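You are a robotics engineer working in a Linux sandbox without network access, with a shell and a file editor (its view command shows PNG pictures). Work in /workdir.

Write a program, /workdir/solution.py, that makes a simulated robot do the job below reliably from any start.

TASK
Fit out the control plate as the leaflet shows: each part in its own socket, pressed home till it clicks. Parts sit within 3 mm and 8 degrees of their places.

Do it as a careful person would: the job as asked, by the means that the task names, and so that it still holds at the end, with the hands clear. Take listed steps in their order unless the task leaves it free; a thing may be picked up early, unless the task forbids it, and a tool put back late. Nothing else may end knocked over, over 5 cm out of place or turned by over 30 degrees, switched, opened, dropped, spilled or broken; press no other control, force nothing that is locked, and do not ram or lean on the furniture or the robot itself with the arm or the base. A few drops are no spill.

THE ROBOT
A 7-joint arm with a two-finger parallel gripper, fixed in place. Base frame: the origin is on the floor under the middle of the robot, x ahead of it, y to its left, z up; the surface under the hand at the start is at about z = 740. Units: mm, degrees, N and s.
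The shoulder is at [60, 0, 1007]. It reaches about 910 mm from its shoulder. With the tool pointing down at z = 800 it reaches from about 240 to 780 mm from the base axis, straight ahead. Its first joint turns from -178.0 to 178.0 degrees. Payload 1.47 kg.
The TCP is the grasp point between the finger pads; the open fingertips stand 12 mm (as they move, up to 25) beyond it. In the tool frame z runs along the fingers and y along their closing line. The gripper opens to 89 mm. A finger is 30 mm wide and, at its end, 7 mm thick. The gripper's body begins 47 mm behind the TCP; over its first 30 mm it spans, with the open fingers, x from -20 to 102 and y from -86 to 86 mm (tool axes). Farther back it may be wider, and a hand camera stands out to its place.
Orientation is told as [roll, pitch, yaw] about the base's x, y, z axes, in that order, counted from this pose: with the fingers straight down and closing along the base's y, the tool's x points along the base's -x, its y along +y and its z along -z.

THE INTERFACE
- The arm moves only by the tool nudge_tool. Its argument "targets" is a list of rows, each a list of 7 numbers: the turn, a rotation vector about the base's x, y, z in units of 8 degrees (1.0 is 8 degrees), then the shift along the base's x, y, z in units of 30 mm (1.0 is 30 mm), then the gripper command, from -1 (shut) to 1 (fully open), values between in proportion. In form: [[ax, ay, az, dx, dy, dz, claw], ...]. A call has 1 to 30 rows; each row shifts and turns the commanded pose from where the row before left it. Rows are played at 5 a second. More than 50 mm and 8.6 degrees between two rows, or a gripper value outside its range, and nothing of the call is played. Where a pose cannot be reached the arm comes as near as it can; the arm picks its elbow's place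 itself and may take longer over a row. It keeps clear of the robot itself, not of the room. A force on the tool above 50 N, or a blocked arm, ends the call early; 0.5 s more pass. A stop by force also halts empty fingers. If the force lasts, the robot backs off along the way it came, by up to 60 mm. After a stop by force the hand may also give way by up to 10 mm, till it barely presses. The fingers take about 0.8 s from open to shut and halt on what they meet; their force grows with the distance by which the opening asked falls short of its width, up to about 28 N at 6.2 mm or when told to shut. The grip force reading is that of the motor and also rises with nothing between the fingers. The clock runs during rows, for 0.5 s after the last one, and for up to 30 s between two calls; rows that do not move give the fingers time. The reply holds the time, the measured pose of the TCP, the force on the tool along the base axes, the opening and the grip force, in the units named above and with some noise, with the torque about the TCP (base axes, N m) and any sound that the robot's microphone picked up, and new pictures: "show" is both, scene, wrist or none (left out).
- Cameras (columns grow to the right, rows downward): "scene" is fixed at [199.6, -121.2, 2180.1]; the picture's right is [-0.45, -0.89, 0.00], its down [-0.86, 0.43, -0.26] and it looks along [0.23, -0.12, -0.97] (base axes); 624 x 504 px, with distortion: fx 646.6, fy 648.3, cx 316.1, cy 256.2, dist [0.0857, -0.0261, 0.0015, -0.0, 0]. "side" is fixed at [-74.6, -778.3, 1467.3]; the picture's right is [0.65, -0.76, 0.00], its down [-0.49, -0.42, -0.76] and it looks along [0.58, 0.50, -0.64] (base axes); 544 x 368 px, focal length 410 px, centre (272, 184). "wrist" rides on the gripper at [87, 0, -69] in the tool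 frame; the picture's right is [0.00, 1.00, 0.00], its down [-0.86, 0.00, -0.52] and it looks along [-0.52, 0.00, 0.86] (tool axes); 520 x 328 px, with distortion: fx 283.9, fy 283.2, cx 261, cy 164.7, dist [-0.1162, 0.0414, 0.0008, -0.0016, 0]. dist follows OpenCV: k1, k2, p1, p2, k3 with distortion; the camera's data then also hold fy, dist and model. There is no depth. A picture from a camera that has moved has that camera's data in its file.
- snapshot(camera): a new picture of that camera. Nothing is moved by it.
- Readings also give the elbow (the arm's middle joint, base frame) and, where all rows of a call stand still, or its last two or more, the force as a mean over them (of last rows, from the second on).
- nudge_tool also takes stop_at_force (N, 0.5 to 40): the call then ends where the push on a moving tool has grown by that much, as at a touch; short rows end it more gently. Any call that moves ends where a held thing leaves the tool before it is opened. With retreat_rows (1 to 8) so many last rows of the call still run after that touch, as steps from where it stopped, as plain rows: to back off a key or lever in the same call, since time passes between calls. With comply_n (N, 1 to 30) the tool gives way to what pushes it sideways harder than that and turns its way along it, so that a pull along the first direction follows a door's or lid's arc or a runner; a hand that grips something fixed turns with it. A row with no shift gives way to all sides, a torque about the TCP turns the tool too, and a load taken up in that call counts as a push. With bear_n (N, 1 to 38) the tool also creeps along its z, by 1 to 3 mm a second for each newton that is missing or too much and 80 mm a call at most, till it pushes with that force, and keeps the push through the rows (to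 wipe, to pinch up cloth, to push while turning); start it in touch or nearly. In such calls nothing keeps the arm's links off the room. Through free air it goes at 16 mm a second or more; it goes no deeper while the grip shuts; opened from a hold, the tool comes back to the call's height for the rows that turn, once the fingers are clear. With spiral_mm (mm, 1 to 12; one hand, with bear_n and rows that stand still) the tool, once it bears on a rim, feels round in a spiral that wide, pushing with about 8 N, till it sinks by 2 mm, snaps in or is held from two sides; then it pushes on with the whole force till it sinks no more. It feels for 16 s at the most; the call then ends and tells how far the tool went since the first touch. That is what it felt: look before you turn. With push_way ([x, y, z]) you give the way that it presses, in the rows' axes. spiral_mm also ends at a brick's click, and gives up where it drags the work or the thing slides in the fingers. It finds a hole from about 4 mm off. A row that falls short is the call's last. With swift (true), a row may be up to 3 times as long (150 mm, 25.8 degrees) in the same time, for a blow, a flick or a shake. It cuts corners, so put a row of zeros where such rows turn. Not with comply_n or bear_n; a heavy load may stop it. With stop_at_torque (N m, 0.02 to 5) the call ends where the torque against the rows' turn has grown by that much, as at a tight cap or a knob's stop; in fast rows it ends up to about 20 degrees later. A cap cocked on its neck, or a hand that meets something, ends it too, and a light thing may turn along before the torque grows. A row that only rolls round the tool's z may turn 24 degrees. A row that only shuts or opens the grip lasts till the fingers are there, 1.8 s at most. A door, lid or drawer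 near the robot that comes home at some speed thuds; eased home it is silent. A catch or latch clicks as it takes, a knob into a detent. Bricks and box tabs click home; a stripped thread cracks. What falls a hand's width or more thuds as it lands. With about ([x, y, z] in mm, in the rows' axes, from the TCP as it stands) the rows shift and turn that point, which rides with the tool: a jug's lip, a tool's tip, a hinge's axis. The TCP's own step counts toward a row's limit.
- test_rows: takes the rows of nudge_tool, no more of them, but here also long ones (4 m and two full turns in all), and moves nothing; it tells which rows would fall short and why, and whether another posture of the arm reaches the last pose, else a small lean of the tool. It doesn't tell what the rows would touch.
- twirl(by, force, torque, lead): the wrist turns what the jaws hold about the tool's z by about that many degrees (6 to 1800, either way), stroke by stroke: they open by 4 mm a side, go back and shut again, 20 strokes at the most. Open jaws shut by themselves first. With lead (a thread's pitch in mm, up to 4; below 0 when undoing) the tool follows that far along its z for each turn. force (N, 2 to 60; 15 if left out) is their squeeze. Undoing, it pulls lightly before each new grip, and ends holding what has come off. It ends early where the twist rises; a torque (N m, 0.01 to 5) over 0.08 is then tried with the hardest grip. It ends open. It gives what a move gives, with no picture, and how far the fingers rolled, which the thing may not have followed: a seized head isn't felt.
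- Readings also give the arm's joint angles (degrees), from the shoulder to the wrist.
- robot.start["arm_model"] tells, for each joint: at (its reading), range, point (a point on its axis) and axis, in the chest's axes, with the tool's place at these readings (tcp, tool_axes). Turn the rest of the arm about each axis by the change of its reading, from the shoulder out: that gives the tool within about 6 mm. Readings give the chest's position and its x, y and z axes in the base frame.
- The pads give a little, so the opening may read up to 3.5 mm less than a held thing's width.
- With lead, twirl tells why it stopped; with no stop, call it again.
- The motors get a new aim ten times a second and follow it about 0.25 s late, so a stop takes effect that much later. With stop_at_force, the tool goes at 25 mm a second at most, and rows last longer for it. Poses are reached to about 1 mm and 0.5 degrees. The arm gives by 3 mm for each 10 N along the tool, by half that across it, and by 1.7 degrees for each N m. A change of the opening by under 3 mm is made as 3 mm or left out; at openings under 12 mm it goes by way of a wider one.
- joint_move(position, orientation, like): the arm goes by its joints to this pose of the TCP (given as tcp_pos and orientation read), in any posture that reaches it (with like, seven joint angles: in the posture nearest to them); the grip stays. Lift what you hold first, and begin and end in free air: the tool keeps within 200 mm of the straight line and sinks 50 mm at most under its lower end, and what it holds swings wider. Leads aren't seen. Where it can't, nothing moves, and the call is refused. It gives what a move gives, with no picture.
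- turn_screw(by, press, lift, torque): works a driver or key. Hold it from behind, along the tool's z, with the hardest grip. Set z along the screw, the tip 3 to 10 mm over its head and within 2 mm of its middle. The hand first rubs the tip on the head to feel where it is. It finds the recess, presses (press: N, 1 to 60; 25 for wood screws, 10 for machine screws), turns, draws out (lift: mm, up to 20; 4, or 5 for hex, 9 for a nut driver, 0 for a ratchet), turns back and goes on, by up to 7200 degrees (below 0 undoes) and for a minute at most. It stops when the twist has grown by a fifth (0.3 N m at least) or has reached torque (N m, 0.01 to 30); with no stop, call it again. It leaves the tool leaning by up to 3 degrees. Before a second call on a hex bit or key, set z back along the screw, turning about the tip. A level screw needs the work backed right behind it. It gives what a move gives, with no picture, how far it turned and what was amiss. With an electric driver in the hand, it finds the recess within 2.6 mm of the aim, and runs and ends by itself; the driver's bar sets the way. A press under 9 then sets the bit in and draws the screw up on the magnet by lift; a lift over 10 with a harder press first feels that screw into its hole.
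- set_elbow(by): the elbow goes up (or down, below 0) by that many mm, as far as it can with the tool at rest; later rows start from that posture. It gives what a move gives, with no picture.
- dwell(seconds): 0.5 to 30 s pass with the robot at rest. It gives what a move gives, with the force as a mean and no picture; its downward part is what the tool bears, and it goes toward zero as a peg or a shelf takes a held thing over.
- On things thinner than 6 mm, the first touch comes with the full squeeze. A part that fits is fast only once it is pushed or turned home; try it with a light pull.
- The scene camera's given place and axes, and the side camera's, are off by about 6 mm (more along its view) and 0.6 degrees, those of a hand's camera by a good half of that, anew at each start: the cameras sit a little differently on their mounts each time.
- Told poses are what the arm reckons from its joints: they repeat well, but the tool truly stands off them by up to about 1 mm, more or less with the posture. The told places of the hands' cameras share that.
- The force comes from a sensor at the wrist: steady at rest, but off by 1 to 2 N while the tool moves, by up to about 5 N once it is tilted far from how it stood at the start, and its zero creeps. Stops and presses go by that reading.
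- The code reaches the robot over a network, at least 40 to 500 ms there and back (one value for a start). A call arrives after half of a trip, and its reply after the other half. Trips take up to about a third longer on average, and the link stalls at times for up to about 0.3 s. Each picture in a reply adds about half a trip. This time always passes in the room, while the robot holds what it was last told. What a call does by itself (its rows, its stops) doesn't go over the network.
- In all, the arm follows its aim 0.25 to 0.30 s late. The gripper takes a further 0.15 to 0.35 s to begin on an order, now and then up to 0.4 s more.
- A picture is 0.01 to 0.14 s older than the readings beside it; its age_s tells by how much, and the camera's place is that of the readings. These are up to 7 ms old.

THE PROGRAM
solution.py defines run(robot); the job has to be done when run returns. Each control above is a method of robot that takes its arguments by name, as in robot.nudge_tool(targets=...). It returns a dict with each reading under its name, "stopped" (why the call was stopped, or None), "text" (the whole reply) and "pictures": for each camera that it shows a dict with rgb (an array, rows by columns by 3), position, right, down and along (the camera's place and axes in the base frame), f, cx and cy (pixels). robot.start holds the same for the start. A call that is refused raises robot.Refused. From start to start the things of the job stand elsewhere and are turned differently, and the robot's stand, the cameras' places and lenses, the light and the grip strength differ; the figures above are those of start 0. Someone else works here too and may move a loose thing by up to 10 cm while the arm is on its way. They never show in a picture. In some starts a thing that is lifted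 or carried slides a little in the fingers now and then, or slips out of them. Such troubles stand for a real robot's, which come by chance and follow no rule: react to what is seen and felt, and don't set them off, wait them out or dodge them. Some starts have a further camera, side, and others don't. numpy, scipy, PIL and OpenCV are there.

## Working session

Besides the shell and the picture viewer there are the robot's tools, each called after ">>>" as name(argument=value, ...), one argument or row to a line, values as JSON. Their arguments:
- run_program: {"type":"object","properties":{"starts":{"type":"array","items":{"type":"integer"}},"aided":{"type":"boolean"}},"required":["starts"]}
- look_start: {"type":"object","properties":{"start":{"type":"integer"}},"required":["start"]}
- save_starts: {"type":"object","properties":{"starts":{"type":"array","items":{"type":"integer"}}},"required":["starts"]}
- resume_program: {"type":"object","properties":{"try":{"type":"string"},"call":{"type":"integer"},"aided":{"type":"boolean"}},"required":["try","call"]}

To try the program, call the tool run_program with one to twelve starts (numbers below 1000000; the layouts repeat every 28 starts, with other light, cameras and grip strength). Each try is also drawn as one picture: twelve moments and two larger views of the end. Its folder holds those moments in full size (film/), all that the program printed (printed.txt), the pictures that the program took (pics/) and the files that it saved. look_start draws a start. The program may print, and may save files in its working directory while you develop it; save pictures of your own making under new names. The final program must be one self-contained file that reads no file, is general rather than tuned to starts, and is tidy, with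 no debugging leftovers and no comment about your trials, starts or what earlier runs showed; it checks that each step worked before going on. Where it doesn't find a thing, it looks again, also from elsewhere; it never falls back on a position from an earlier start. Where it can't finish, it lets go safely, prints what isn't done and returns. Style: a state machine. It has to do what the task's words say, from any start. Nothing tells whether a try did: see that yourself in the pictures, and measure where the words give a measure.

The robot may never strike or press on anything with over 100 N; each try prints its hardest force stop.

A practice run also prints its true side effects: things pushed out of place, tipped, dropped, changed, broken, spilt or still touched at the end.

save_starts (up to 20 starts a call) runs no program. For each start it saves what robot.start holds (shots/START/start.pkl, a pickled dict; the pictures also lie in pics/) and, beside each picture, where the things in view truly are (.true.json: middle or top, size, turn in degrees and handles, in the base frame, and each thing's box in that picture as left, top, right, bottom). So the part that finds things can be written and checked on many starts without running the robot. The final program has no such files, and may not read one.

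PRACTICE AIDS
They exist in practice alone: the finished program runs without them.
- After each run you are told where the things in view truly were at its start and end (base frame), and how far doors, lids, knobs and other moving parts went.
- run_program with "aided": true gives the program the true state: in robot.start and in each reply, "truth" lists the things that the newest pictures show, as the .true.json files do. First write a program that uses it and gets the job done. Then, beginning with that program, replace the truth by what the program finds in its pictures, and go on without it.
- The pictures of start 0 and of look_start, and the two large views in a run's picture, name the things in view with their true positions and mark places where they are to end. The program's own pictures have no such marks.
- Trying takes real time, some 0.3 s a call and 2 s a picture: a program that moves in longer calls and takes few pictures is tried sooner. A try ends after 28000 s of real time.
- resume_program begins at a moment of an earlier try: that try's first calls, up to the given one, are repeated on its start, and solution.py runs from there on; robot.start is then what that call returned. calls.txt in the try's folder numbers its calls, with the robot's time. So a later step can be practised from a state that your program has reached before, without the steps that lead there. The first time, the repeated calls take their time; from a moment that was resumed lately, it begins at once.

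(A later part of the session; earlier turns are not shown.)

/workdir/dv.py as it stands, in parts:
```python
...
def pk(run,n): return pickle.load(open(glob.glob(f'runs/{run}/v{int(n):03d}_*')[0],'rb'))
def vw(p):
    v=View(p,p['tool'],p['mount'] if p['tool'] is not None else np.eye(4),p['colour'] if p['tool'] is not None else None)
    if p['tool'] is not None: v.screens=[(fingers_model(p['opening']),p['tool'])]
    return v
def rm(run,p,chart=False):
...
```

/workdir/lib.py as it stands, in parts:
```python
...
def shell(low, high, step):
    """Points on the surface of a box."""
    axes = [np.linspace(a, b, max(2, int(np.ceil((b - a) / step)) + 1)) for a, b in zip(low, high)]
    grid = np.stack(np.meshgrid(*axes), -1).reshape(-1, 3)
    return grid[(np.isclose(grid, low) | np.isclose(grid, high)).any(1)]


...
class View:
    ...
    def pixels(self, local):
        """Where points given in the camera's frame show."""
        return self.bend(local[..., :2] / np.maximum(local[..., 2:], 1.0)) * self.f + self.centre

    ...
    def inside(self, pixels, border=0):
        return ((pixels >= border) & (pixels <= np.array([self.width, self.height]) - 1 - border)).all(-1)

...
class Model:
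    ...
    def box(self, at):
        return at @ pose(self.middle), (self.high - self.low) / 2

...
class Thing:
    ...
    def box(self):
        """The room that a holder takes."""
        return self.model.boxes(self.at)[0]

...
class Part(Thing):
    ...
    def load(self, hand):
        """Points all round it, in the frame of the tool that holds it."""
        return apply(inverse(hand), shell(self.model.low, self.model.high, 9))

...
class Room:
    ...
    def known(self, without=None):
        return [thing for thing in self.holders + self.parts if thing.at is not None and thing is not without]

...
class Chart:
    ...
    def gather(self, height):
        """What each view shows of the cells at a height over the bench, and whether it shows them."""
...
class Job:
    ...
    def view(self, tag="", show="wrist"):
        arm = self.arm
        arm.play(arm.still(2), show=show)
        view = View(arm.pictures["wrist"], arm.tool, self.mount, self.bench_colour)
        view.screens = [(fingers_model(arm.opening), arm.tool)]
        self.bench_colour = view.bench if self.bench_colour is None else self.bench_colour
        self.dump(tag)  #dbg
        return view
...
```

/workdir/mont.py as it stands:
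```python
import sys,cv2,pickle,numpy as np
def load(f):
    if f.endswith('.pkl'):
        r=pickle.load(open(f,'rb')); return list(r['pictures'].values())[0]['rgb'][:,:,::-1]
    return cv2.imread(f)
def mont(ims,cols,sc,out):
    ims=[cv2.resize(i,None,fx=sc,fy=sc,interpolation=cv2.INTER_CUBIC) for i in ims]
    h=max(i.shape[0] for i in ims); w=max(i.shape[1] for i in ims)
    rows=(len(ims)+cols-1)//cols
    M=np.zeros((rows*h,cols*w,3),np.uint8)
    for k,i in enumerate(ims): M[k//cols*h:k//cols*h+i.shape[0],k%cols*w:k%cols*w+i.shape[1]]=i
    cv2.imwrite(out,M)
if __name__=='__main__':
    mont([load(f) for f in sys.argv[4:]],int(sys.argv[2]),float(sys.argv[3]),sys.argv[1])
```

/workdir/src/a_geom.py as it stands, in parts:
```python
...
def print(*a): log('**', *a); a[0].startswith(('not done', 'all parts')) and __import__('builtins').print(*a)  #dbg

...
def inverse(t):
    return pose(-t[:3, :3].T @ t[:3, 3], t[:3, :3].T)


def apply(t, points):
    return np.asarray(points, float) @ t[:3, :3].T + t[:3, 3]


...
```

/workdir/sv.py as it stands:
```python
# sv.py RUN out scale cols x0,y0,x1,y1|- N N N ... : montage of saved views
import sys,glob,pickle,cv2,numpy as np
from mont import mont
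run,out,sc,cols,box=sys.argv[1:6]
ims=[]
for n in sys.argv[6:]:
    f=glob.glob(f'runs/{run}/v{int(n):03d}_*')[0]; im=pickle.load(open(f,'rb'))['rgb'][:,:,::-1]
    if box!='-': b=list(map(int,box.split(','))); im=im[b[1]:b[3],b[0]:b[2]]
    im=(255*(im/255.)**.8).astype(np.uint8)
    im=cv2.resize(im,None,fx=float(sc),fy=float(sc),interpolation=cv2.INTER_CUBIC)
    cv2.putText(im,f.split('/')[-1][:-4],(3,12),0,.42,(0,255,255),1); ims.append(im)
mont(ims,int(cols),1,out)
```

```bash
cd /workdir && cat src/b_arm.py src/c_hand.py dv.py tp2.py lg.sh; ls runs | tail -20
```

```text
# ------------------------------------------------------------------ the arm

LONGEST_HOP = np.array([60, 35, 35, 40, 45, 35, 360])


class Kinematics:
    """Forward and inverse kinematics from the arm model that the robot tells."""

    def __init__(self, start):
        model = start["arm_model"]
        self.limits = np.array(model["range"], float)
        points = np.array(model["point"], float) + start["chest position"]
        axes = unit(model["axis"])
        tool = pose(np.array(model["tcp"]) + start["chest position"], np.array(model["tool_axes"]).T)
        tool[:3, :3] = Rotation.from_matrix(tool[:3, :3]).as_matrix()
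        for j, at in enumerate(model["at"]):
            back = pose(points[j]) @ pose(rotation=turn(axes[j], -at)) @ pose(-points[j])
            points[j + 1:] = apply(back, points[j + 1:])
            axes[j + 1:] = axes[j + 1:] @ back[:3, :3].T
            tool = back @ tool
        self.points, self.axes, self.tool = points, axes, tool
        self.shoulder = points[0]

    def forward(self, joints):
        """The tool's pose, and a point on each joint's axis with that axis."""
        rotation, shift = np.eye(3), np.zeros(3)
        points, axes = np.empty((7, 3)), np.empty((7, 3))
        for j in range(7):
            points[j] = rotation @ self.points[j] + shift
            axes[j] = rotation @ self.axes[j]
            rotation = rotation @ turn(self.axes[j], joints[j])
            shift = points[j] - rotation @ self.points[j]
        return pose(shift, rotation) @ self.tool, points, axes

    def solve(self, target, margin=4.0):
        """Joint angles for a pose with the elbow up, or None where it is out of reach."""
        ax, ay, az = target[:3, :3].T
        wrist = target[:3, 3] - self.shoulder - az * (self.tool[2, 3] - self.points[5, 2])
        offset = self.points[5, 0] - self.points[6, 0]
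        upper, fore = self.points[3] - self.points[1], self.points[5] - self.points[3]
        a, b = np.hypot(upper[0], upper[2]), np.hypot(fore[0], fore[2])

        def posture(q7):
            c, s = np.cos(q7)[:, None], np.sin(q7)[:, None]
            sixth = -(c * ay + s * ax)
            centre = wrist - offset * (c * ax - s * ay)
            span = np.linalg.norm(centre, axis=1)
            rise = np.arctan2(np.hypot(centre[:, 0], centre[:, 1]), centre[:, 2])
            lift = np.arccos(np.clip((a * a + span ** 2 - b * b) / (2 * a * span), -1, 1))
            drop = np.arccos(np.clip((b * b + span ** 2 - a * a) / (2 * b * span), -1, 1))
            q1 = np.arctan2(centre[:, 1], centre[:, 0])
            q2 = rise - lift - np.arctan2(upper[0], upper[2])
            pitch = rise + drop - np.arctan2(fore[0], fore[2])
            along = np.column_stack([np.sin(pitch) * np.cos(q1), np.sin(pitch) * np.sin(q1), np.cos(pitch)])
            return (along * sixth).sum(1), span, q1, q2, pitch, sixth, along

        grid = np.radians(np.arange(-180.0, 181.0, 3.0))
        miss = posture(grid)[0]
        k = np.flatnonzero(miss[:-1] * miss[1:] <= 0)
        q7 = grid[k] + (grid[k + 1] - grid[k]) * miss[k] / (miss[k] - miss[k + 1] + 1e-12)
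        _, span, q1, q2, pitch, sixth, along = posture(q7)
        side = np.column_stack([-np.sin(q1), np.cos(q1), 0 * q1])
        q5 = np.arctan2((np.cross(side, sixth) * along).sum(1), (side * sixth).sum(1))
        q6 = np.arctan2((np.cross(along, az) * sixth).sum(1), along @ az)
        joints = np.degrees(np.column_stack([q1, q2, 0 * q1, pitch - q2, q5, q6, q7]))
        good = ((joints > self.limits[:, 0] + margin) & (joints < self.limits[:, 1] - margin)).all(1)
        good &= (span < a + b - margin) & (np.abs(joints[:, 4]) < 100)
        if not good.any():
            return None
        return joints[good][np.argmin(np.abs(joints[good, 4]))]


class Arm:
    """The robot's moves and its newest readings."""

    def __init__(self, robot):
        self.robot, self.kinematics = robot, Kinematics(robot.start)
        self.claw, self.clicks = 1.0, 0
        self.read(robot.start)

    def read(self, reply):
        rotation = Rotation.from_euler("xyz", reply["orientation"], degrees=True).as_matrix()
        self.tool = pose(reply["tcp_pos"], rotation @ TOOL_DOWN)
        self.joints, self.opening = np.array(reply["joint angles"], float), reply["opening"]
        self.force, self.stopped = np.array(reply["ft_force"], float), reply.get("stopped")
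        self.pictures = reply.get("pictures") or {}
        self.clicks += any(sound in str(reply.get("heard")) for sound in ("snap", "click"))
        self.reply = reply; self.calls = getattr(self, "calls", -1) + 1  #dbg
        open("trace.txt", "a").write(f"{self.calls} {reply['time_s']} {self.tool[:3, 3]} q{self.joints} F{self.force} T{np.array(reply['wrist_torque'])} o{self.opening} {reply.get('heard') or ''} {(self.stopped or '')[:50]}\n")  #dbg
        if reply.get("heard") or self.stopped and "as was asked" not in self.stopped: log("   ~", reply["time_s"], reply.get("heard"), (self.stopped or "")[:60], self.tool[:3, 3])  #dbg

    def rows(self, goal, step=40.0, start=None):
        """The rows that lead straight to a pose."""
        start = self.tool if start is None else start
        spin, shift = turn_vector(goal[:3, :3] @ start[:3, :3].T), goal[:3, 3] - start[:3, 3]
        count = int(max(1, np.ceil(np.linalg.norm(shift) / step), np.ceil(np.linalg.norm(spin) / 6)))
        return [[*(spin / count / 8), *(shift / count / 30), self.claw]] * count

    def still(self, count):
        return [[0, 0, 0, 0, 0, 0, self.claw]] * count

    def play(self, rows, **options):
        """Plays rows; tells whether they ran to their end."""
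        for k in range(0, len(rows), 30):
            self.read(self.robot.nudge_tool(targets=np.array(rows[k:k + 30], float).tolist(), **options))
            if self.stopped:
                return False
        return True

    def move(self, goal, step=40.0, **options):
        return self.play(self.rows(goal, step) + self.still(1), **options)

    def rise(self, height, step=12.0):
        return self.move(shifted(self.tool, Z * height), step)

    def feel(self, goal, step, force):
        """Moves till the force has grown by so much; tells whether that happened on the way."""
        return not self.play(self.rows(goal, step), stop_at_force=force)

    def ease(self):
        """Takes a downward push back."""
        self.play(self.still(2))
        for _ in range(3):
            if self.force[2] > 4:
                self.rise(0.3 * self.force[2], 3)

    def settle(self, goal, within):
        """Works the joints' friction out of a pose."""
        for _ in range(4):
            off = (goal[:3, 3] - self.tool[:3, 3]) * (1, 1, 0.4)
            if np.linalg.norm(off) < within and gap(self.tool, goal)[1] < 0.6:
                return
            self.play(self.rows(goal) + self.still(2))

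    def aim_fingers(self, opening):
        """Sets the opening that the next rows ask for."""
        self.claw = float(np.clip(2 * opening / FULL_OPENING - 1, -1, 1))

    def grip(self, opening):
        self.aim_fingers(opening)
        self.play(self.still(3))

    def swing(self, joints):
        """Goes to a posture with all joints in step, by hops too short to stray; tells whether it got there."""
        hops = int((np.abs(joints - self.joints) / LONGEST_HOP).max()) + 1
        return all(self.hop(q) for q in np.linspace(self.joints, joints, hops + 1)[1:])

    def hop(self, joints):
        goal = self.kinematics.forward(joints)[0]
        angles = Rotation.from_matrix(goal[:3, :3] @ TOOL_DOWN).as_euler("xyz", degrees=True)
        try:
            self.read(self.robot.joint_move(position=goal[:3, 3].tolist(), orientation=angles.tolist(),
                                            like=joints.tolist()))
        except self.robot.Refused:
            log("   hop by rows", self.joints, joints)  #dbg
            self.move(goal, 20)
        if np.abs(joints - self.joints).max() > 8 and not self.stopped: log("   HOP OFF", joints, self.joints)  #dbg
        return not self.stopped and gap(self.tool, goal)[0] < 10
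# ------------------------------------------------------------------ the hand's shape and clearance

FULL_OPENING = 88.8
FINGER_HALF_WIDTH = 15.0
CAMERA_PLACE = np.array([87.0, 0.0, -69.0])
CAMERA_TILT = 31.15
FAR = 30.0
BODY_MARGIN = 4.0


def tip_reach(opening):
    """How far the fingertips stand beyond the TCP; they swing on links of 55 mm."""
    return np.sqrt(55.0 ** 2 - (opening / 2 - 8.93) ** 2) - 30.04


def shell(low, high, step):
    """Points on the surface of a box."""
    axes = [np.linspace(a, b, max(2, int(np.ceil((b - a) / step)) + 1)) for a, b in zip(low, high)]
    grid = np.stack(np.meshgrid(*axes), -1).reshape(-1, 3)
    return grid[(np.isclose(grid, low) | np.isclose(grid, high)).any(1)]


def hand_body():
    housing = shell((-1, -50, -150), (1, 50, -47), 14)
    housing = np.vstack([housing, housing * (0.5, 1, 1)])
    housing[:, 0] *= np.interp(housing[:, 2], (-150, -47), (37, 21))
    camera = shell((-14, -14, -25), (14, 14, 1), 10) @ turn(Y, -CAMERA_TILT).T + CAMERA_PLACE
    bracket = np.linspace((33, 0, -118), (78, 0, -88), 5)
    ring = np.array([40 * direction(a) - z * Z for a in range(0, 360, 30) for z in (165, 195, 225, 255, 285)])
    socket = shell((-10, 38, -175), (10, 53, -155), 20)
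    return np.vstack([housing, camera, bracket, ring, socket, shell((-58, -18, -120), (-33, 18, -81), 12)])


HAND_BODY = hand_body()
LINK_BALL = 62 * unit(shell((-1, -1, -1), (1, 1, 1), 0.7))


@functools.cache
def finger_points(opening):
    tip, y = tip_reach(opening), opening / 2
    knuckle = np.array([0, y + 14, tip - 45])
    elbow = np.array([0, 58 + 0.33 * opening, -40 - 0.33 * opening])
    one = np.vstack([shell((-15, y, tip - 45), (15, y + 7, tip), 5),
                     shell((-7, y + 7, tip - 45), (7, y + 14, tip - 11), 7),
                     *[np.linspace(knuckle, elbow, 5) + (x, 4, 3) for x in (-14, 14)]])
    return np.vstack([one, one * (1, -1, 1)])


class Obstacles:
    """Boxes, each given as (pose, half sizes), that stand on the bench."""

    def __init__(self, boxes, bench):
        self.bench = bench
        self.poses, self.halves = (np.array(v) for v in zip(*boxes))
        reach = (np.abs(self.poses[:, :3, :3]) @ self.halves[:, :, None])[..., 0] + FAR
        self.low, self.high = self.poses[:, :3, 3] - reach, self.poses[:, :3, 3] + reach

    def distance(self, points):
        """How near the points come to a box, up to FAR."""
        near = np.flatnonzero((self.low < points.max(0)).all(1) & (self.high > points.min(0)).all(1))
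        i, k = np.nonzero(((points[:, None] > self.low[near]) & (points[:, None] < self.high[near])).all(2))
        poses = self.poses[near[k]]
        over = np.abs(np.einsum("pi,pij->pj", points[i] - poses[:, :3, 3], poses[:, :3, :3])) - self.halves[near[k]]
        return (np.linalg.norm(np.maximum(over, 0), axis=1) + np.minimum(over.max(1), 0)).min(initial=FAR)

    def beside(self, points):
        """For each point, how far it is from the nearest box."""
        over = np.abs((points[None] - self.poses[:, None, :3, 3]) @ self.poses[:, :3, :3]) - self.halves[:, None]
        return np.linalg.norm(np.maximum(over, 0), axis=2).min(0)

    def clearance(self, points):
        return min(self.distance(points), points[:, 2].min() - self.bench)

    def around_hand(self, tool, opening):
        """The room that the fingers have, or the hand's body with its margin if that is less."""
        return min(self.distance(apply(tool, finger_points(round(opening)))),
                   self.clearance(apply(tool, HAND_BODY)) - BODY_MARGIN)

    def around_arm(self, joint_points):
        wrist, elbow = joint_points[5], joint_points[3]
        balls = np.linspace(wrist, (wrist + elbow) / 2, 4)
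        return self.clearance((balls[:, None] + LINK_BALL).reshape(-1, 3)) - BODY_MARGIN
# helpers: rebuild room + views from saved pickles
from meas import *
import json
exec(open('x_truth.py').read())
def pk(run,n): return pickle.load(open(glob.glob(f'runs/{run}/v{int(n):03d}_*')[0],'rb'))
def vw(p):
    v=View(p,p['tool'],p['mount'] if p['tool'] is not None else np.eye(4),p['colour'] if p['tool'] is not None else None)
    if p['tool'] is not None: v.screens=[(fingers_model(p['opening']),p['tool'])]
    return v
def rm(run,p,chart=False):
    s=int(run.split('start')[1].split('_')[0])%28
    room=Room(Kinematics(pickle.load(open(f'shots/{s}/start.pkl','rb')))); room.plate=p['plate']; room.fixtures=p['fixtures']
    if room.plate is not None: room.bench=room.plate[2,3]
    st={s[0]:s for s in p['state']}
    for t in room.holders+room.parts:
        _,t.at,t.known,t.fitted,d=st[t.name]
        if t in room.parts: t.dropped=bool(d)
    if chart:
        V=[vw(dict(pk(run,n),mount=p['mount'])) for n in range(1,9)]
        room.chart=Chart([Sight(v) for v in V],room.bench)
    return room,next((q for q in room.parts if q.name==p['part']),None)
def sg(p,room,part):
    v=vw(p)
    if part.dropped: return Sight(v,scenery=room.scenery(part))
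    return Sight(v,room.fixed_boxes()+[t.box() for t in room.known(part) if t.known and not t.fitted])
# tp2.py RUN:N ... : plan all remaining parts from a saved state, with routes
from dv import *
for a in sys.argv[1:]:
    run,n=a.split(':'); p=pk(run,n); room,_=rm(run,p,True); K=room.kinematics; out=[]; worst=0; t0=time.time(); q=p['q']
    lean=lambda T:int(round(np.degrees(np.arctan2(T[2,0],-T[2,2]))))
    for part in room.parts:
        if part.fitted: continue
        if part.at is None: out.append('?'); continue
        seq=''
        for k in range(4):
            t1=time.time(); m=Planner(room,part).plan(); worst=max(worst,time.time()-t1)
            if m is None: seq+='FAIL'; break
            way=room.way
            if room.route(q,shifted(part.at@m.hand,Z*50),88.8,room.obstacles(),np.zeros((0,3))) is None: seq+='NOROUTE'
            seq+=('F'+(str(lean(part.at@m.hand)) if lean(part.at@m.hand) else '') if m.fits else f'{lean(part.at@m.hand)}>{lean(m.goal@m.hand)}')+f'({way[0]},{way[1]})'
            part.at=room.plate@m.goal if m.fits else m.goal; q=K.solve(shifted(part.at@m.hand,Z*50))
            if m.fits: break
        part.at=room.plate@part.seat; part.fitted=True; out.append(seq)
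    print(a,' '.join(out),'| %.0fs %.1f'%(time.time()-t0,worst),flush=True)
#!/bin/bash
# lg.sh RUN pattern before after [nth]
grep -n -- "$2" runs/$1/log.txt | sed -n "${5:-1}p" | cut -d: -f1 | { read n; sed -n "$((n>$3?n-$3:1)),$((n+$4))p" runs/$1/log.txt | cut -c1-170; }
010_start5
011_start10
011_start16
011_start2
011_start23
012_start2
012_start22
012_start5
013_start16
013_start2
013_start22
013_start5
014_start11
014_start3
014_start4
014_start5
014_start6
014_start7
014_start8
014_start9
```

```bash
cd /workdir && ./lg.sh 014_start3 "fingers met" 14 22; ./lg.sh 014_start8 "fuse 1: no way" 8 40 | cut -c1-200; ./lg.sh 014_start9 "not reached" 10 12
```

```text
   seen 0.36 0.2 0.79 0.86 True
** control box: fitted
114 #58 CHOOSE control box
114 #58 FIND flame card
   v 19 find
   found [-0.27 -3.55 -0.15] 0.28 up [ 0. -0. 1.] 0.7 0.42 rival -0.03 key 
   v 20 key
   found [ 0.05 -0.09 0.42] 0.25 up [ 0. -0. 1.] 0.71 0.47 rival -0.14 key 
123 #64 PLAN flame card
   move [585. 192. 746.] 0 48.0 28.0 40.0 fit
123 #64 APPROACH flame card
   v 21 approach
   found [ 0. -0.24 -0.21] 0.22 up [ 0. -0. 1.] 0.72 0.55 rival -1.27 key 
127 #67 GRASP flame card
** flame card: the fingers met something
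135 #71 FIND flame card
   v 22 find
   found [-0.19 -0.17 -0.07] 179.71 up [-0.01 0. 1. ] 0.65 -0.08 rival -0.02 key 
   v 23 key
   found [-0.28 -0.01 -0.25] 0.12 up [ 0. -0. 1.] 0.71 -0.04 rival -0.19 key 
** flame card: not where it was
146 #78 SEARCH flame card
   v 24 search
   v 25 search
   found [-0.62 -2.08 0.03] 2.09 up [ 0. -0. 1.] 0.52 -0.08 rival -0.02 key 
   found [-0.84 -0.29 -0.02] 179.93 up [-0. 0. 1.] 0.77 -0.13 rival -0.03 key 
   found [-0.84 -0.37 0.06] 179.63 up [-0. 0. 1.] 0.67 -0.08 rival -0.02 key 
** flame card: not found
156 #84 SEARCH flame card
156 #84 SURVEY flame card
   v 27 survey
   v 28 survey
   v 29 survey
   v 31 survey
   v 32 survey
   v 33 survey
   plate [643.12 -37.4 741.66] 94.69 0.71
   v 62 check
   seen 1.11 0.97 0.72 0.69 True
** white plug: fitted
801 #467 CHOOSE white plug
801 #467 FIND fuse 1
   v 63 find
   found [-2.22 0.92 -0.1 ] 4.14 up [ 0. -0. 1.] 0.74 0.92 rival -1.66 key 
808 #471 PLAN fuse 1
** fuse 1: no way to take it
808 #471 FIND fuse 1
   v 64 find
   found [ 0.09 0.01 -0.09] 0.05 up [ 0. -0. 1.] 0.74 0.92 rival -1.65 key 
812 #473 PLAN fuse 1
** fuse 1: no way to take it
812 #473 SURVEY fuse 1
   v 66 survey
   v 67 survey
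   v 68 survey
   v 70 survey
   v 71 survey
   v 72 survey
   plate [ 577.04 -240.24 740.54] -97.88 0.68
   stock timer knob:0.47
844 #490 FIND fuse 1
   v 73 find
   found [-0.25 0.03 -0.07] 0.12 up [ 0. -0. 1.] 0.75 0.92 rival -1.67 key 
855 #495 PLAN fuse 1
** fuse 1: no way to take it
855 #495 FIND fuse 1
   v 74 find
   found [ 0.19 0.18 -0.08] 0.13 up [0. 0. 1.] 0.74 0.91 rival -1.65 key 
858 #497 PLAN fuse 1
** fuse 1: no way to take it
858 #497 FIND fuse 1
   v 75 find
   found [-0.05 0.01 -0.06] 0.18 up [ 0. -0. 1.] 0.73 0.91 rival -1.65 key 
862 #499 PLAN fuse 1
** fuse 1: no way to take it
862 #499 SURVEY fuse 1
   v 77 survey
   v 78 survey
   v 79 survey
   v 81 survey
   v 82 survey
   v 83 survey
   plate [ 577.2 -240.62 740.67] -97.87 0.69
   stock timer knob:0.55
893 #516 FIND fuse 1
   v 84 find
   seen 0.15 0.77 0.75 0.84 True
** blue relay: fitted
372 #223 CHOOSE blue relay
372 #223 FIND yellow relay
   v 38 find
   found [0.43 0.38 0.11] 0.5 up [ 1. 0. -0.] 0.69 0.94 rival -0.06 key 
378 #227 PLAN yellow relay
   move [ 719. -196. 751.] 0 41.0 28.0 48.0 (0, array([565., -48.]))
378 #227 APPROACH yellow relay
   route NO ROUTE
** yellow relay: not reached
378 #227 FIND yellow relay
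   v 39 find
   found [ 0. -0.05 0.01] 0.36 up [ 1. 0. -0.] 0.67 0.94 rival -0.06 key 
381 #229 PLAN yellow relay
   move [ 719. -196. 752.] 0 41.0 28.0 48.0 (0, array([565., -48.]))
381 #229 APPROACH yellow relay
   route NO ROUTE
** yellow relay: not reached
381 #229 FIND yellow relay
   v 40 find
   found [0.29 0.22 0.1 ] 0.34 up [ 1. 0.01 -0. ] 0.7 0.94 rival -0.06 key 
384 #231 PLAN yellow relay
```

```bash
cd /workdir && sed -n 66,73p runs/014_start3/trace.txt; timeout 100 python3 sv.py 014_start3 /tmp/m.png 1.4 2 - 19 20 21 23
```

```text
65 125.5 [584.7 192.1 857. ] q[ 18.8  24.    1.6 103.8  -1.1  52.7 -69. ] F[-0.1 -0.1 -0.2] T[ 0.02 -0.01  0.  ] o88.5  
66 126.6 [584.9 191.6 857.1] q[ 18.8  23.6   1.5 104.5  -1.2  51.9 -68.9] F[ 0.   0.1 -0.1] T[-0.01  0.    0.  ] o88.5  
67 127.7 [584.9 191.6 857.1] q[ 18.8  23.6   1.5 104.5  -1.2  51.9 -68.9] F[-0.1  0.2  0.2] T[-0.03 -0.01  0.  ] o88.5  
68 129.7 [584.8 192.7 849.1] q[ 18.9  24.3   1.6 104.9  -1.2  50.8 -68.8] F[0.  0.  0.2] T[0.   0.01 0.01] o48.5  
69 131.8 [585.2 191.7 816.8] q[ 18.2  27.5   2.  105.8  -0.9  46.9 -69.8] F[-0.2  0.1  3.2] T[ 0.   -0.06  0.01] o48.5  
70 133.3 [585.9 191.5 817.9] q[ 18.1  27.4   2.  105.9  -1.   46.8 -69.8] F[1.  0.2 2.4] T[-0.01 -0.08  0.01] o41.2  stopped in row 4: the force on the tool changed by
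71 135.2 [584.5 192.  867. ] q[ 18.2  23.1   2.2 103.4  -1.4  54.  -69.3] F[-0.1 -0.2 -0.2] T[ 0.02 -0.01  0.  ] o48.5  
72 137.1 [584.5 191.9 866.9] q[ 18.3  23.1   2.2 103.4  -1.3  54.  -68.8] F[-0.1  0.  -0.1] T[-0.01 -0.01  0.  ] o88.5  
```

View /tmp/m.png

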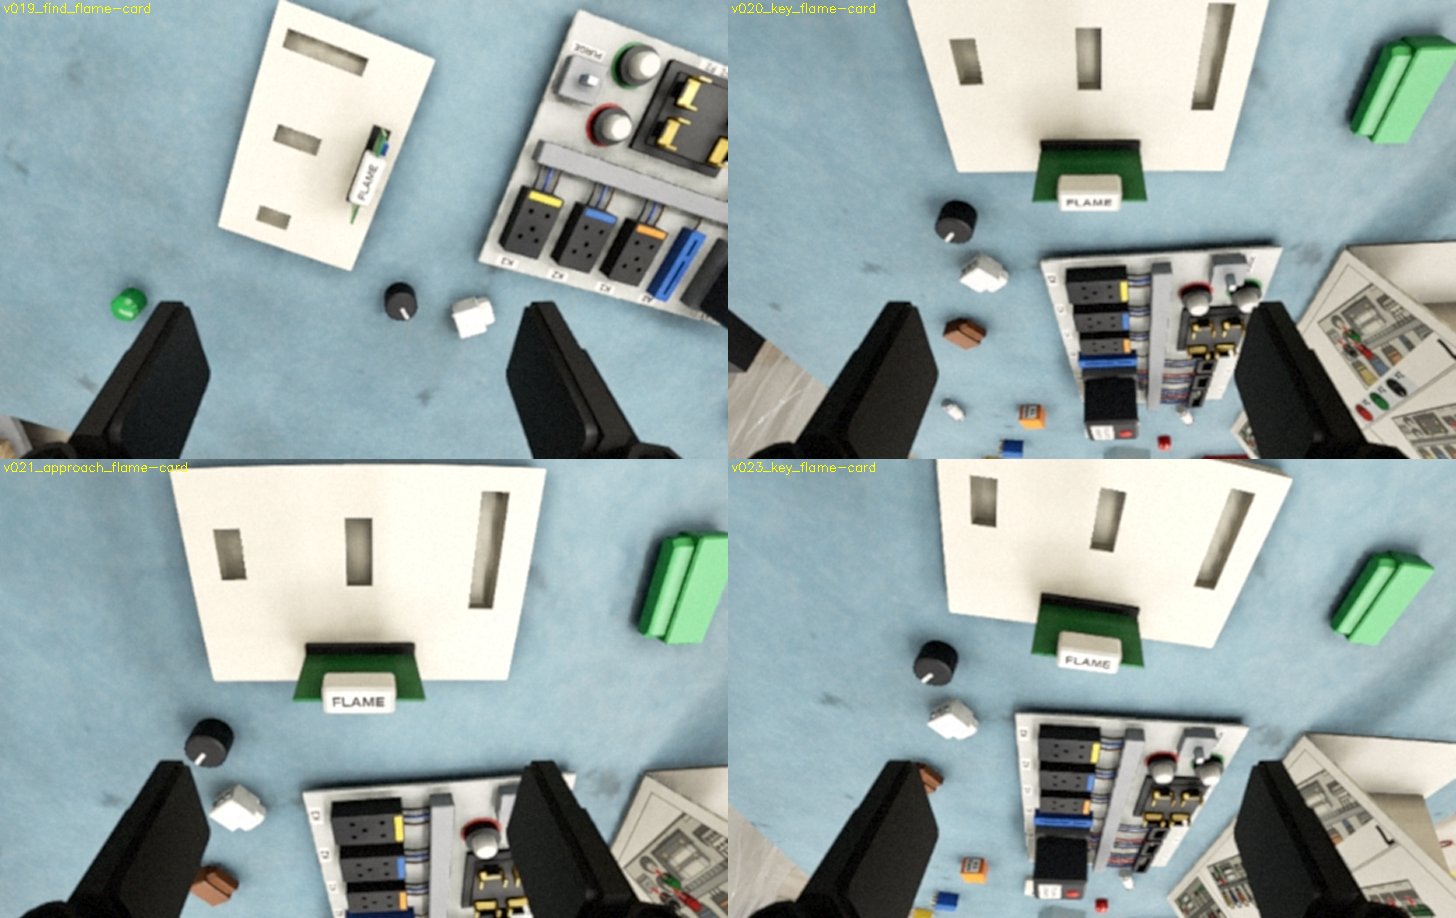

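```bash
cd /workdir && cat src/f_things.py; cat src/d_view.py | sed -n 1,126p
```

```text
# ------------------------------------------------------------------ the plate and its parts
# Sizes in mm. Each part's frame is parallel to the plate's when the part is fitted,
# and has its origin under the part's middle, at its lowest point.

SHEET = 9.4
RELAY_PINS = ((-6, -9), (6, -9), (-6, 9), (6, 9), (0, 2))
BOX_PINS = ((-13, 18), (13, 18), (-20, -18), (20, -18))
RELAY_BASES = {"orange": 38, "blue": 79, "yellow": 120}
HEADERS = {"green": (-108, 51), "brown": (-58, 30), "white": (-20, 23)}
LAMPS = {"red": -28, "green": -66}
FUSE_ROWS = (-35.5, -60.5)
RELAY_LETTERS = np.array([(side * x, y, 40) for side in (1, -1) for x in (4.7, 5.3, 5.9) for y in (-1.6, -2.4, -3.2)])
CARD_IN_BLOCK = np.array([33.0, 0.0, 5.0])


def plate_model():
    def stand(x, y, width, depth, top, paint, bottom=SHEET):
        return block(span(x, width), span(y, depth), (bottom, top)), paint

    def hole(x, y, radius, z):
        return lathe(x, y, ((radius, z), (radius, z + 0.05)), 12), "hole"

    pieces = [stand(0, 0, 279.6, 169.6, SHEET, "steel", 6), stand(0, 0, 268, 13.6, 21, "grey"),
              stand(-118, 48, 35.4, 47.5, 43.8, "black"), stand(-118, 48, 24.2, 20, 43.9, "white", 43.8),
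              stand(-58, 46, 62, 56, 21.5, "grey"), stand(-1, 46, 12, 55.8, 20.5, "blue"),
              stand(-1, 30, 2.5, 13, 20.55, "hole", 20.5), stand(-1, 54.5, 2.5, 28, 20.55, "hole", 20.5),
              stand(39, -48, 70, 58, 13.8, "black"), stand(125, -47, 23.6, 23.6, 18.5, "grey"),
              stand(125, -47, 5.6, 5.6, 29, "grey", 18.5)]
    pieces += [hole(-58 + x, 46 + y, 2.6, 21.5) for x, y in BOX_PINS]
    for paint, x in RELAY_BASES.items():
        pieces += [stand(x, 46, 26, 43.6, 23.5, "black"), stand(x, 27, 22, 4, 23.6, paint, 23.5)]
        pieces += [hole(x + dx, 46 + dy, 1.95, 23.5) for dx, dy in RELAY_PINS]
    pieces += [stand(x, -50, length + 4, 18, 20.5, "black") for x, length in HEADERS.values()]
    for x, y in itertools.product((19, 59), FUSE_ROWS):
        pieces += [stand(x, y + side, 7.4, 2, 28.5, "brass", 17) for side in (-8.2, 8.2)]
    for paint, y in LAMPS.items():
        pieces += [(lathe(94, y, ((14, SHEET), (14, SHEET + 0.5))), paint),
                   (lathe(94, y, ((12, SHEET), (12, 17.4))), "black"),
                   (lathe(94, y, ((7.4, 17.4), (7.4, 24.6))), "white")]
    return Model(pieces)


def block_model():
    """The white block with the card standing in it."""
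    pockets = [(block(span(-12, 11), span(y, length), (12, 12.05)), "black") for y, length in ((55, 49), (0, 28), (-55, 21))]
    card = [(corners + CARD_IN_BLOCK, paint) for corners, paint in card_model().pieces[:5]]
    return Model([(block(span(0, 96), span(0, 148), (0, 12)), "ivory"), *pockets, *card])


def cradle_model():
    return Model([(block(span(0, 68), span(0, 76), (0, 8)), "ivory")])


def box_model():
    pins = [(lathe(x, y, ((0.8, 0), (2.1, 2), (2.1, 8.5)), 8), "brass") for x, y in BOX_PINS]
    return Model([(block(span(0, 56), span(0, 52), (8.5, 54.5), 3), "black"),
                  (block(span(0, 42), span(9, 20), (54.5, 54.6)), "white"),
                  (lathe(0, -13, ((6, 54.5), (6, 56)), 16), "red"), *pins])


def card_model():
    return Model([(block(span(0, 12), span(0, 28), (37, 49.6), 1), "white"),
                  (block(span(0, 1.6), span(0, 52), (10.5, 48.5)), "board"),
                  (block(span(0, 12), span(0, 52), (7, 10.5), 0.5), "black"),
                  (block((0.8, 6), (4, 20), (14, 28.2), 0.6), "blue"),
                  (block((0.8, 4), (-20, -4), (14.6, 21.5)), "black"),
                  (block(span(0, 1.6), (-22, -10), (0, 7)), "brass"),
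                  (block(span(0, 1.6), (-5, 22), (0, 7)), "brass")])


def relay_model(paint):
    pins = [(lathe(x, y, ((0.5, 0), (1.35, 1.7), (1.35, 7)), 8), "brass") for x, y in RELAY_PINS]
    return Model([(block(span(0, 22), span(0, 28), (7, 40), 1.5), paint),
                  (block(span(0, 17), span(0, 17), (40, 40.1)), "white"), *pins])


def plug_model(paint, length):
    def keyed(a, b, heights):
        return prism([(side * x, y) for side in (1, -1) for x, y in ((a, -b), (a, b - 3), (a - 3, b))], heights)

    nose = np.vstack([keyed(length / 2 - 1.5, 5, (2, 8)), keyed(length / 2 - 2.5, 4, (0,))])
    poles = np.arange(4.5, length, 7) - length / 2
    screws = [(lathe(x, 1, ((2.3, 28), (2.3, 28.5)), 10), "metal") for x in poles]
    inlets = [(block(span(x, 4.4), (-8.05, -8), (16.2, 21.8)), "black") for x in poles]
    return Model([(block(span(0, length), span(0, 16), (8, 28), 1), paint), (nose, paint), *screws, *inlets])


def fuse_model():
    def lying(profile):
        return lathe(0, 0, profile)[:, [2, 0, 1]] + (0, 0, 7)

    caps = [(lying(((7, side * 15.4), (7, side * 24.6), (6, side * 25.5))), "metal") for side in (1, -1)]
    return Model([(lying(((6.85, -15.4), (6.85, 15.4))), "white"), *caps])


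def cover_model():
    return Model([(block(span(0, 66), span(0, 53.8), (0, 26.3)), "clear")])


def lens_model(paint):
    return Model([(lathe(0, 0, ((10.95, 0), (10.95, 14.6), (8.5, 17.6))), f"{paint} glass"),
                  (lathe(0, 0, ((7.55, -0.05), (7.55, 0))), f"{paint} hollow")])


def knob_model():
    return Model([(lathe(0, 0, ((11.85, 0), (11.85, 17))), "black"),
                  (block(span(0, 2.2), (0.9, 10.25), (17, 17.85)), "white")])
# ------------------------------------------------------------------ colours and pictures
# Each picture is balanced so that the bench has the colour below; the paints are those of upward faces.

PAINT = {
    "bench": (120, 150, 160), "black": (48, 47, 44), "hole": (10, 10, 10), "finger": (20, 20, 20),
    "steel": (178, 177, 168), "grey": (150, 148, 148), "white": (236, 238, 231), "ivory": (228, 226, 208),
    "metal": (178, 183, 181), "clear": (164, 180, 181), "board": (45, 110, 58), "blue": (52, 90, 175),
    "orange": (238, 150, 55), "yellow": (238, 216, 74), "green": (84, 186, 100), "brown": (128, 77, 52),
    "red": (205, 42, 33), "brass": (180, 150, 75), "red glass": (205, 42, 33), "green glass": (40, 155, 67),
    "red hollow": (90, 15, 12), "green hollow": (15, 66, 26),
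}
PAINTS = list(PAINT)
PAINT_RGB = np.array(list(PAINT.values()), float)
COLOUR_AXES = np.array([[0.30, 0.50, 0.20], [1.0, -1.0, 0.0], [0.5, 0.5, -1.0]], np.float32)
PAINT_COLOURS = PAINT_RGB @ COLOUR_AXES.T


def tone(rgb):
    """Colours as a logarithmic brightness and two tints that shadows hardly change."""
    mean = rgb.mean(-1, keepdims=True)
    return np.concatenate([np.log(mean + 15), rgb @ COLOUR_AXES[1:].T / (mean + 25)], -1).astype(np.float32)


PAINT_TONES = tone(PAINT_RGB)


def shade(paint, upward):
    """How bright a face is, against one that looks straight up."""
    side = 0.38 + 0.28 * PAINT_RGB.mean(1)[paint] / 255
    return side + (1 - side) * np.maximum(upward, 0)


def likeness(seen, rgb, darkest, brightest):
    """From 0 to 1: how well tones agree with a colour that is lit between two shades."""
    level, tint = rgb.mean(-1), tone(rgb)[..., 1:]
    strength, hue = np.linalg.norm(tint, axis=-1), unit(tint)
    off = seen[..., 1:3] - tint
    slack = 0.04 + 2.5 / (level + 10)
    misfit = ((off * hue).sum(-1) / (slack + 0.25 * strength)) ** 2
    misfit += ((off[..., 0] * hue[..., 1] - off[..., 1] * hue[..., 0]) / (slack + 0.12 * strength)) ** 2
    beyond = np.maximum(np.log(level * darkest + 15) - seen[..., 0], seen[..., 0] - np.log(level * brightest + 15))
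    misfit += (np.maximum(beyond, 0) / (0.08 + 12 / (level + 10))) ** 2
    return 1 / (1 + (misfit / 3) ** 2)


def bench_likeness(seen):
    misfit = ((seen[..., 1:3] - PAINT_TONES[0, 1:]) ** 2).sum(-1) / 0.05 ** 2
    level = seen[..., 0] - PAINT_TONES[0, 0]
    misfit += (np.maximum(level - 0.1, 0) / 0.08) ** 2 + (np.minimum(level + 0.7, 0) / 0.15) ** 2
    return 1 / (1 + (misfit / 3) ** 2)


class View:
    """A picture with its camera. The hand's camera is placed from the tool's pose,
    and `mount` corrects that place. `bench` is the bench's colour in an earlier picture.
    `screens` are the models in front of what is sought, and `light` is how much of it the fingers may leave."""

    def __init__(self, picture, tool=None, mount=np.eye(4), bench=None):
        self.rgb = np.asarray(picture["rgb"])
        self.height, self.width = self.rgb.shape[:2]
        self.f = np.array([picture["f"], picture.get("fy") or picture["f"]], float)
        self.centre = np.array([picture["cx"], picture["cy"]], float)
        self.dist = np.zeros(5) if picture.get("dist") is None else np.asarray(picture["dist"], float)
        axes = np.column_stack([picture["right"], picture["down"], picture["along"]])
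        self.told = pose(picture["position"], Rotation.from_matrix(axes).as_matrix())
        self.tool = tool
        if tool is not None:
            self.told[:3, 3] = apply(tool, CAMERA_PLACE)
        self.pose = self.told @ mount
        smooth = cv2.GaussianBlur(self.rgb.astype(np.float32), (0, 0), 0.5)
        self.bench = self.bench_colour(smooth, bench)
        balanced = (smooth * (PAINT_RGB[0] / self.bench)).astype(np.float32)
        self.colour = balanced @ COLOUR_AXES.T
        glare = np.clip((smooth.min(2, keepdims=True) - 225) / 20, 0, 1)
        self.tone = tone(cv2.GaussianBlur(np.minimum(balanced, 250) * (1 - glare) + 245 * glare, (0, 0), 0.6))
        self.screens, self.light = [], 1.0

    def bench_colour(self, image, guess):
        colours = image[::3, ::3].reshape(-1, 3)
        if guess is None:
            ahead = self.project([(x, y, NOMINAL_BENCH) for x in range(280, 760, 8) for y in range(-500, 500, 8)])
            colours = self.sample(ahead[self.inside(ahead)], image)
            cyan = -tone(colours)[:, 1:].sum(1)
            guess = np.median(colours[(cyan > np.percentile(cyan, 60)) & (cyan < np.percentile(cyan, 90))], axis=0)
        for _ in range(2):
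            seen = tone(colours * (PAINT_RGB[0] / guess))
            alike = (np.abs(seen - PAINT_TONES[0]) < (0.5, 0.045, 0.045)).all(1)
            if alike.mean() > 0.06:
                guess = np.percentile(colours[alike], 58, axis=0)
        return guess

    def bend(self, n):
        k1, k2, p1, p2, k3 = self.dist
        x, y = n[..., 0], n[..., 1]
        r = np.minimum(x * x + y * y, 1.6)
        return np.stack([x * k + 2 * p1 * x * y + p2 * (r + 2 * x * x),
                         y * k + p1 * (r + 2 * y * y) + 2 * p2 * x * y], -1)

    def pixels(self, local):
        """Where points given in the camera's frame show."""
        return self.bend(local[..., :2] / np.maximum(local[..., 2:], 1.0)) * self.f + self.centre

    def project(self, points):
        return self.pixels(apply(inverse(self.pose), points))

    def rays(self, pixels):
        wanted = (np.asarray(pixels, float) - self.centre) / self.f
        n = wanted.copy()
        for _ in range(7):
            n += wanted - self.bend(n)
        return unit(np.concatenate([n, np.ones_like(n[..., :1])], -1)) @ self.pose[:3, :3].T

    def on_plane(self, pixels, z):
        rays = self.rays(pixels)
        return self.pose[:3, 3] + rays * (z - self.pose[2, 3]) / np.minimum(rays[..., 2:], -1e-3)

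    def inside(self, pixels, border=0):
        return ((pixels >= border) & (pixels <= np.array([self.width, self.height]) - 1 - border)).all(-1)

    def sample(self, pixels, image=None):
        image = self.colour if image is None else image
        p = np.asarray(pixels, np.float32)
        rows = p.reshape(len(p), -1, 2)
        out = cv2.remap(image, rows, None, cv2.INTER_LINEAR, borderMode=cv2.BORDER_REPLICATE)
        return out.reshape(p.shape[:-1] + image.shape[2:])
```

```bash
cd /workdir && cat > topv.py <<'E'
# topv.py RUN:N ... : top view of the room as the program sees it (fixtures, things) over the chart's picture
from dv import *
ims=[]
for a in sys.argv[1:]:
    run,n=a.split(':'); p=pk(run,n); room,part=rm(run,p,True); ch=room.chart
    seen,shown=ch.gather(0)
    w=shown*np.array([0.15 if s.view.tool is None else 1 for s in ch.sights])[:,None,None]
    S=3
    rgb=[]
    pts=np.stack(np.meshgrid(np.arange(120,1100,5/S),np.arange(-950,950,5/S),indexing='ij'),-1); pts=np.dstack([pts,np.full(pts.shape[:2],room.bench)])
    acc=np.zeros(pts.shape[:2]+(3,)); ws=np.zeros(pts.shape[:2])+1e-6
    for k in range(1,9):
        q=pk(run,k); v=vw(dict(q,mount=p['mount'])); loc=apply(inverse(v.pose),pts); px=v.pixels(loc); ok=v.inside(px)&(loc[...,2]>0)
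        ww=ok*(0.02 if q['tool'] is None else (400/np.linalg.norm(loc,axis=2))**6)
        acc+=ww[...,None]*cv2.remap(q['rgb'].astype(np.float32),px[...,0].astype(np.float32),px[...,1].astype(np.float32),cv2.INTER_LINEAR); ws+=ww
    im=np.ascontiguousarray((acc/ws[...,None]).astype(np.uint8)[...,::-1])
    def P(xy): return (((np.asarray(xy)[...,:2]-(120,-950))*S/5)[...,::-1]).round().astype(np.int32)
    for at,h in room.fixtures:
        c=apply(at,np.array([(1,1,0),(1,-1,0),(-1,-1,0),(-1,1,0)])*h); cv2.polylines(im,[P(c)],True,(0,0,255),1)
    for t in room.known():
        at,h=t.box(); c=apply(at,shell(-h,h,999)); cv2.polylines(im,[cv2.convexHull(P(c))],True,(0,255,255) if t is part else (0,255,0),1)
    im=im[::-1,::-1]; r,c=np.nonzero(np.kron(ch.top,np.ones((S,S)))[::-1,::-1]); ims.append(im[max(r.min()-20,0):r.max()+20,max(c.min()-20,0):c.max()+20])
H=max(i.shape[0] for i in ims); W=max(i.shape[1] for i in ims)
ims=[np.pad(i,((0,H-i.shape[0]),(0,W-i.shape[1]),(0,0))) for i in ims]
while len(ims)%2 and len(ims)>1: ims.append(0*ims[0])
cv2.imwrite('/tmp/m.png',np.vstack([np.hstack(ims[k:k+2]) for k in range(0,len(ims),2)]))
E
timeout 300 python3 topv.py 014_start3:21 014_start3:156 014_start8:63 014_start9:38
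```

```text
(no output)
```

View /tmp/m.png

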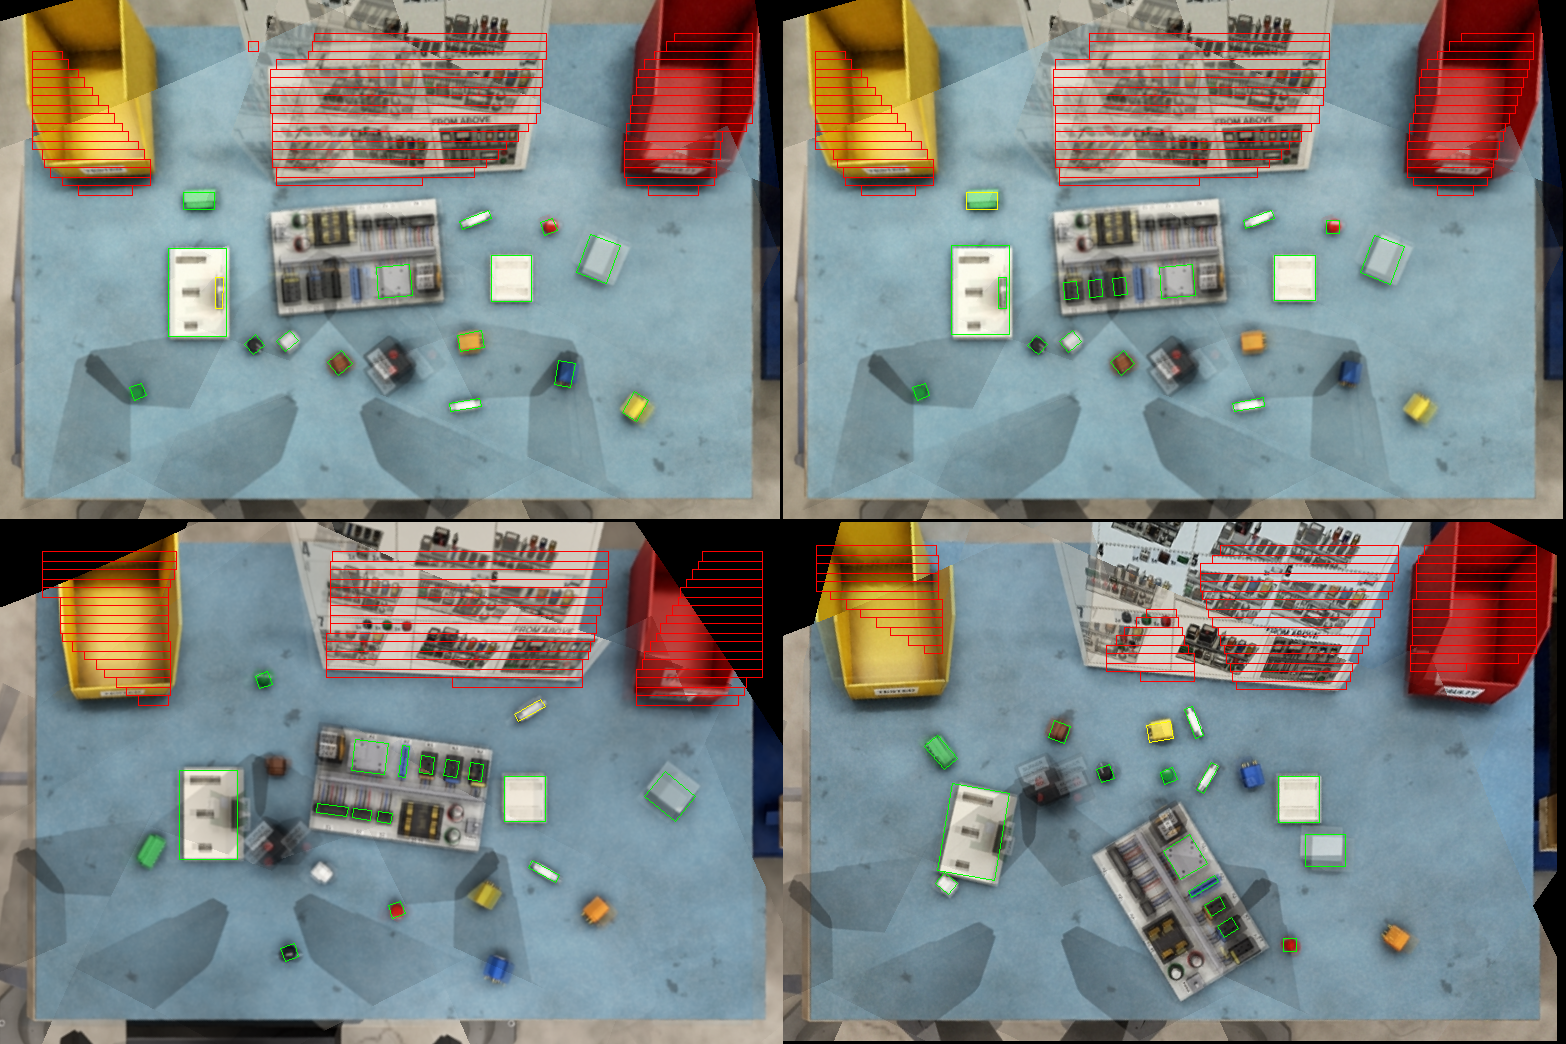

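```bash
cd /workdir && python3 - <<'E'
import json,glob
for s in range(28):
    seen={}
    for f in glob.glob(f'shots/{s}/pics/*.true.json'):
        d=json.load(open(f)); d=d if isinstance(d,list) else d.get('things',d)
        for t in d: seen[t['name']]=t
    if s==0: print(list(seen)); 
    print(s,[(n[:8],{k:v for k,v in t.items() if k not in('name','box')}) for n,t in seen.items() if any(w in n for w in('leaf','bin','stand','easel'))] if s<3 else '')
    if s>3: break
E
ls shots/*/pics/*side.png | head -30
```

```text
['control plate', 'control box', 'orange relay', 'blue relay', 'yellow relay', 'flame card', 'green terminal plug', 'brown terminal plug', 'white terminal plug', 'ceramic fuse', 'fuse cover', 'red lamp lens', 'green lamp lens', 'timer knob', 'plug block']
0 []
1 []
2 []
3 
4 
shots/0/pics/000_side.png
shots/1/pics/000_side.png
shots/10/pics/000_side.png
shots/11/pics/000_side.png
shots/12/pics/000_side.png
shots/13/pics/000_side.png
shots/14/pics/000_side.png
shots/15/pics/000_side.png
shots/16/pics/000_side.png
shots/17/pics/000_side.png
shots/18/pics/000_side.png
shots/19/pics/000_side.png
shots/2/pics/000_side.png
shots/20/pics/000_side.png
shots/21/pics/000_side.png
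shots/22/pics/000_side.png
shots/23/pics/000_side.png
shots/24/pics/000_side.png
shots/25/pics/000_side.png
shots/26/pics/000_side.png
shots/27/pics/000_side.png
shots/3/pics/000_side.png
shots/4/pics/000_side.png
shots/5/pics/000_side.png
shots/6/pics/000_side.png
shots/7/pics/000_side.png
shots/8/pics/000_side.png
shots/9/pics/000_side.png
```

```bash
cd /workdir && python3 mont.py /tmp/m.png 3 1.0 shots/{3,8,9,0,12,20}/pics/000_side.png
```

```text
(no output)
```

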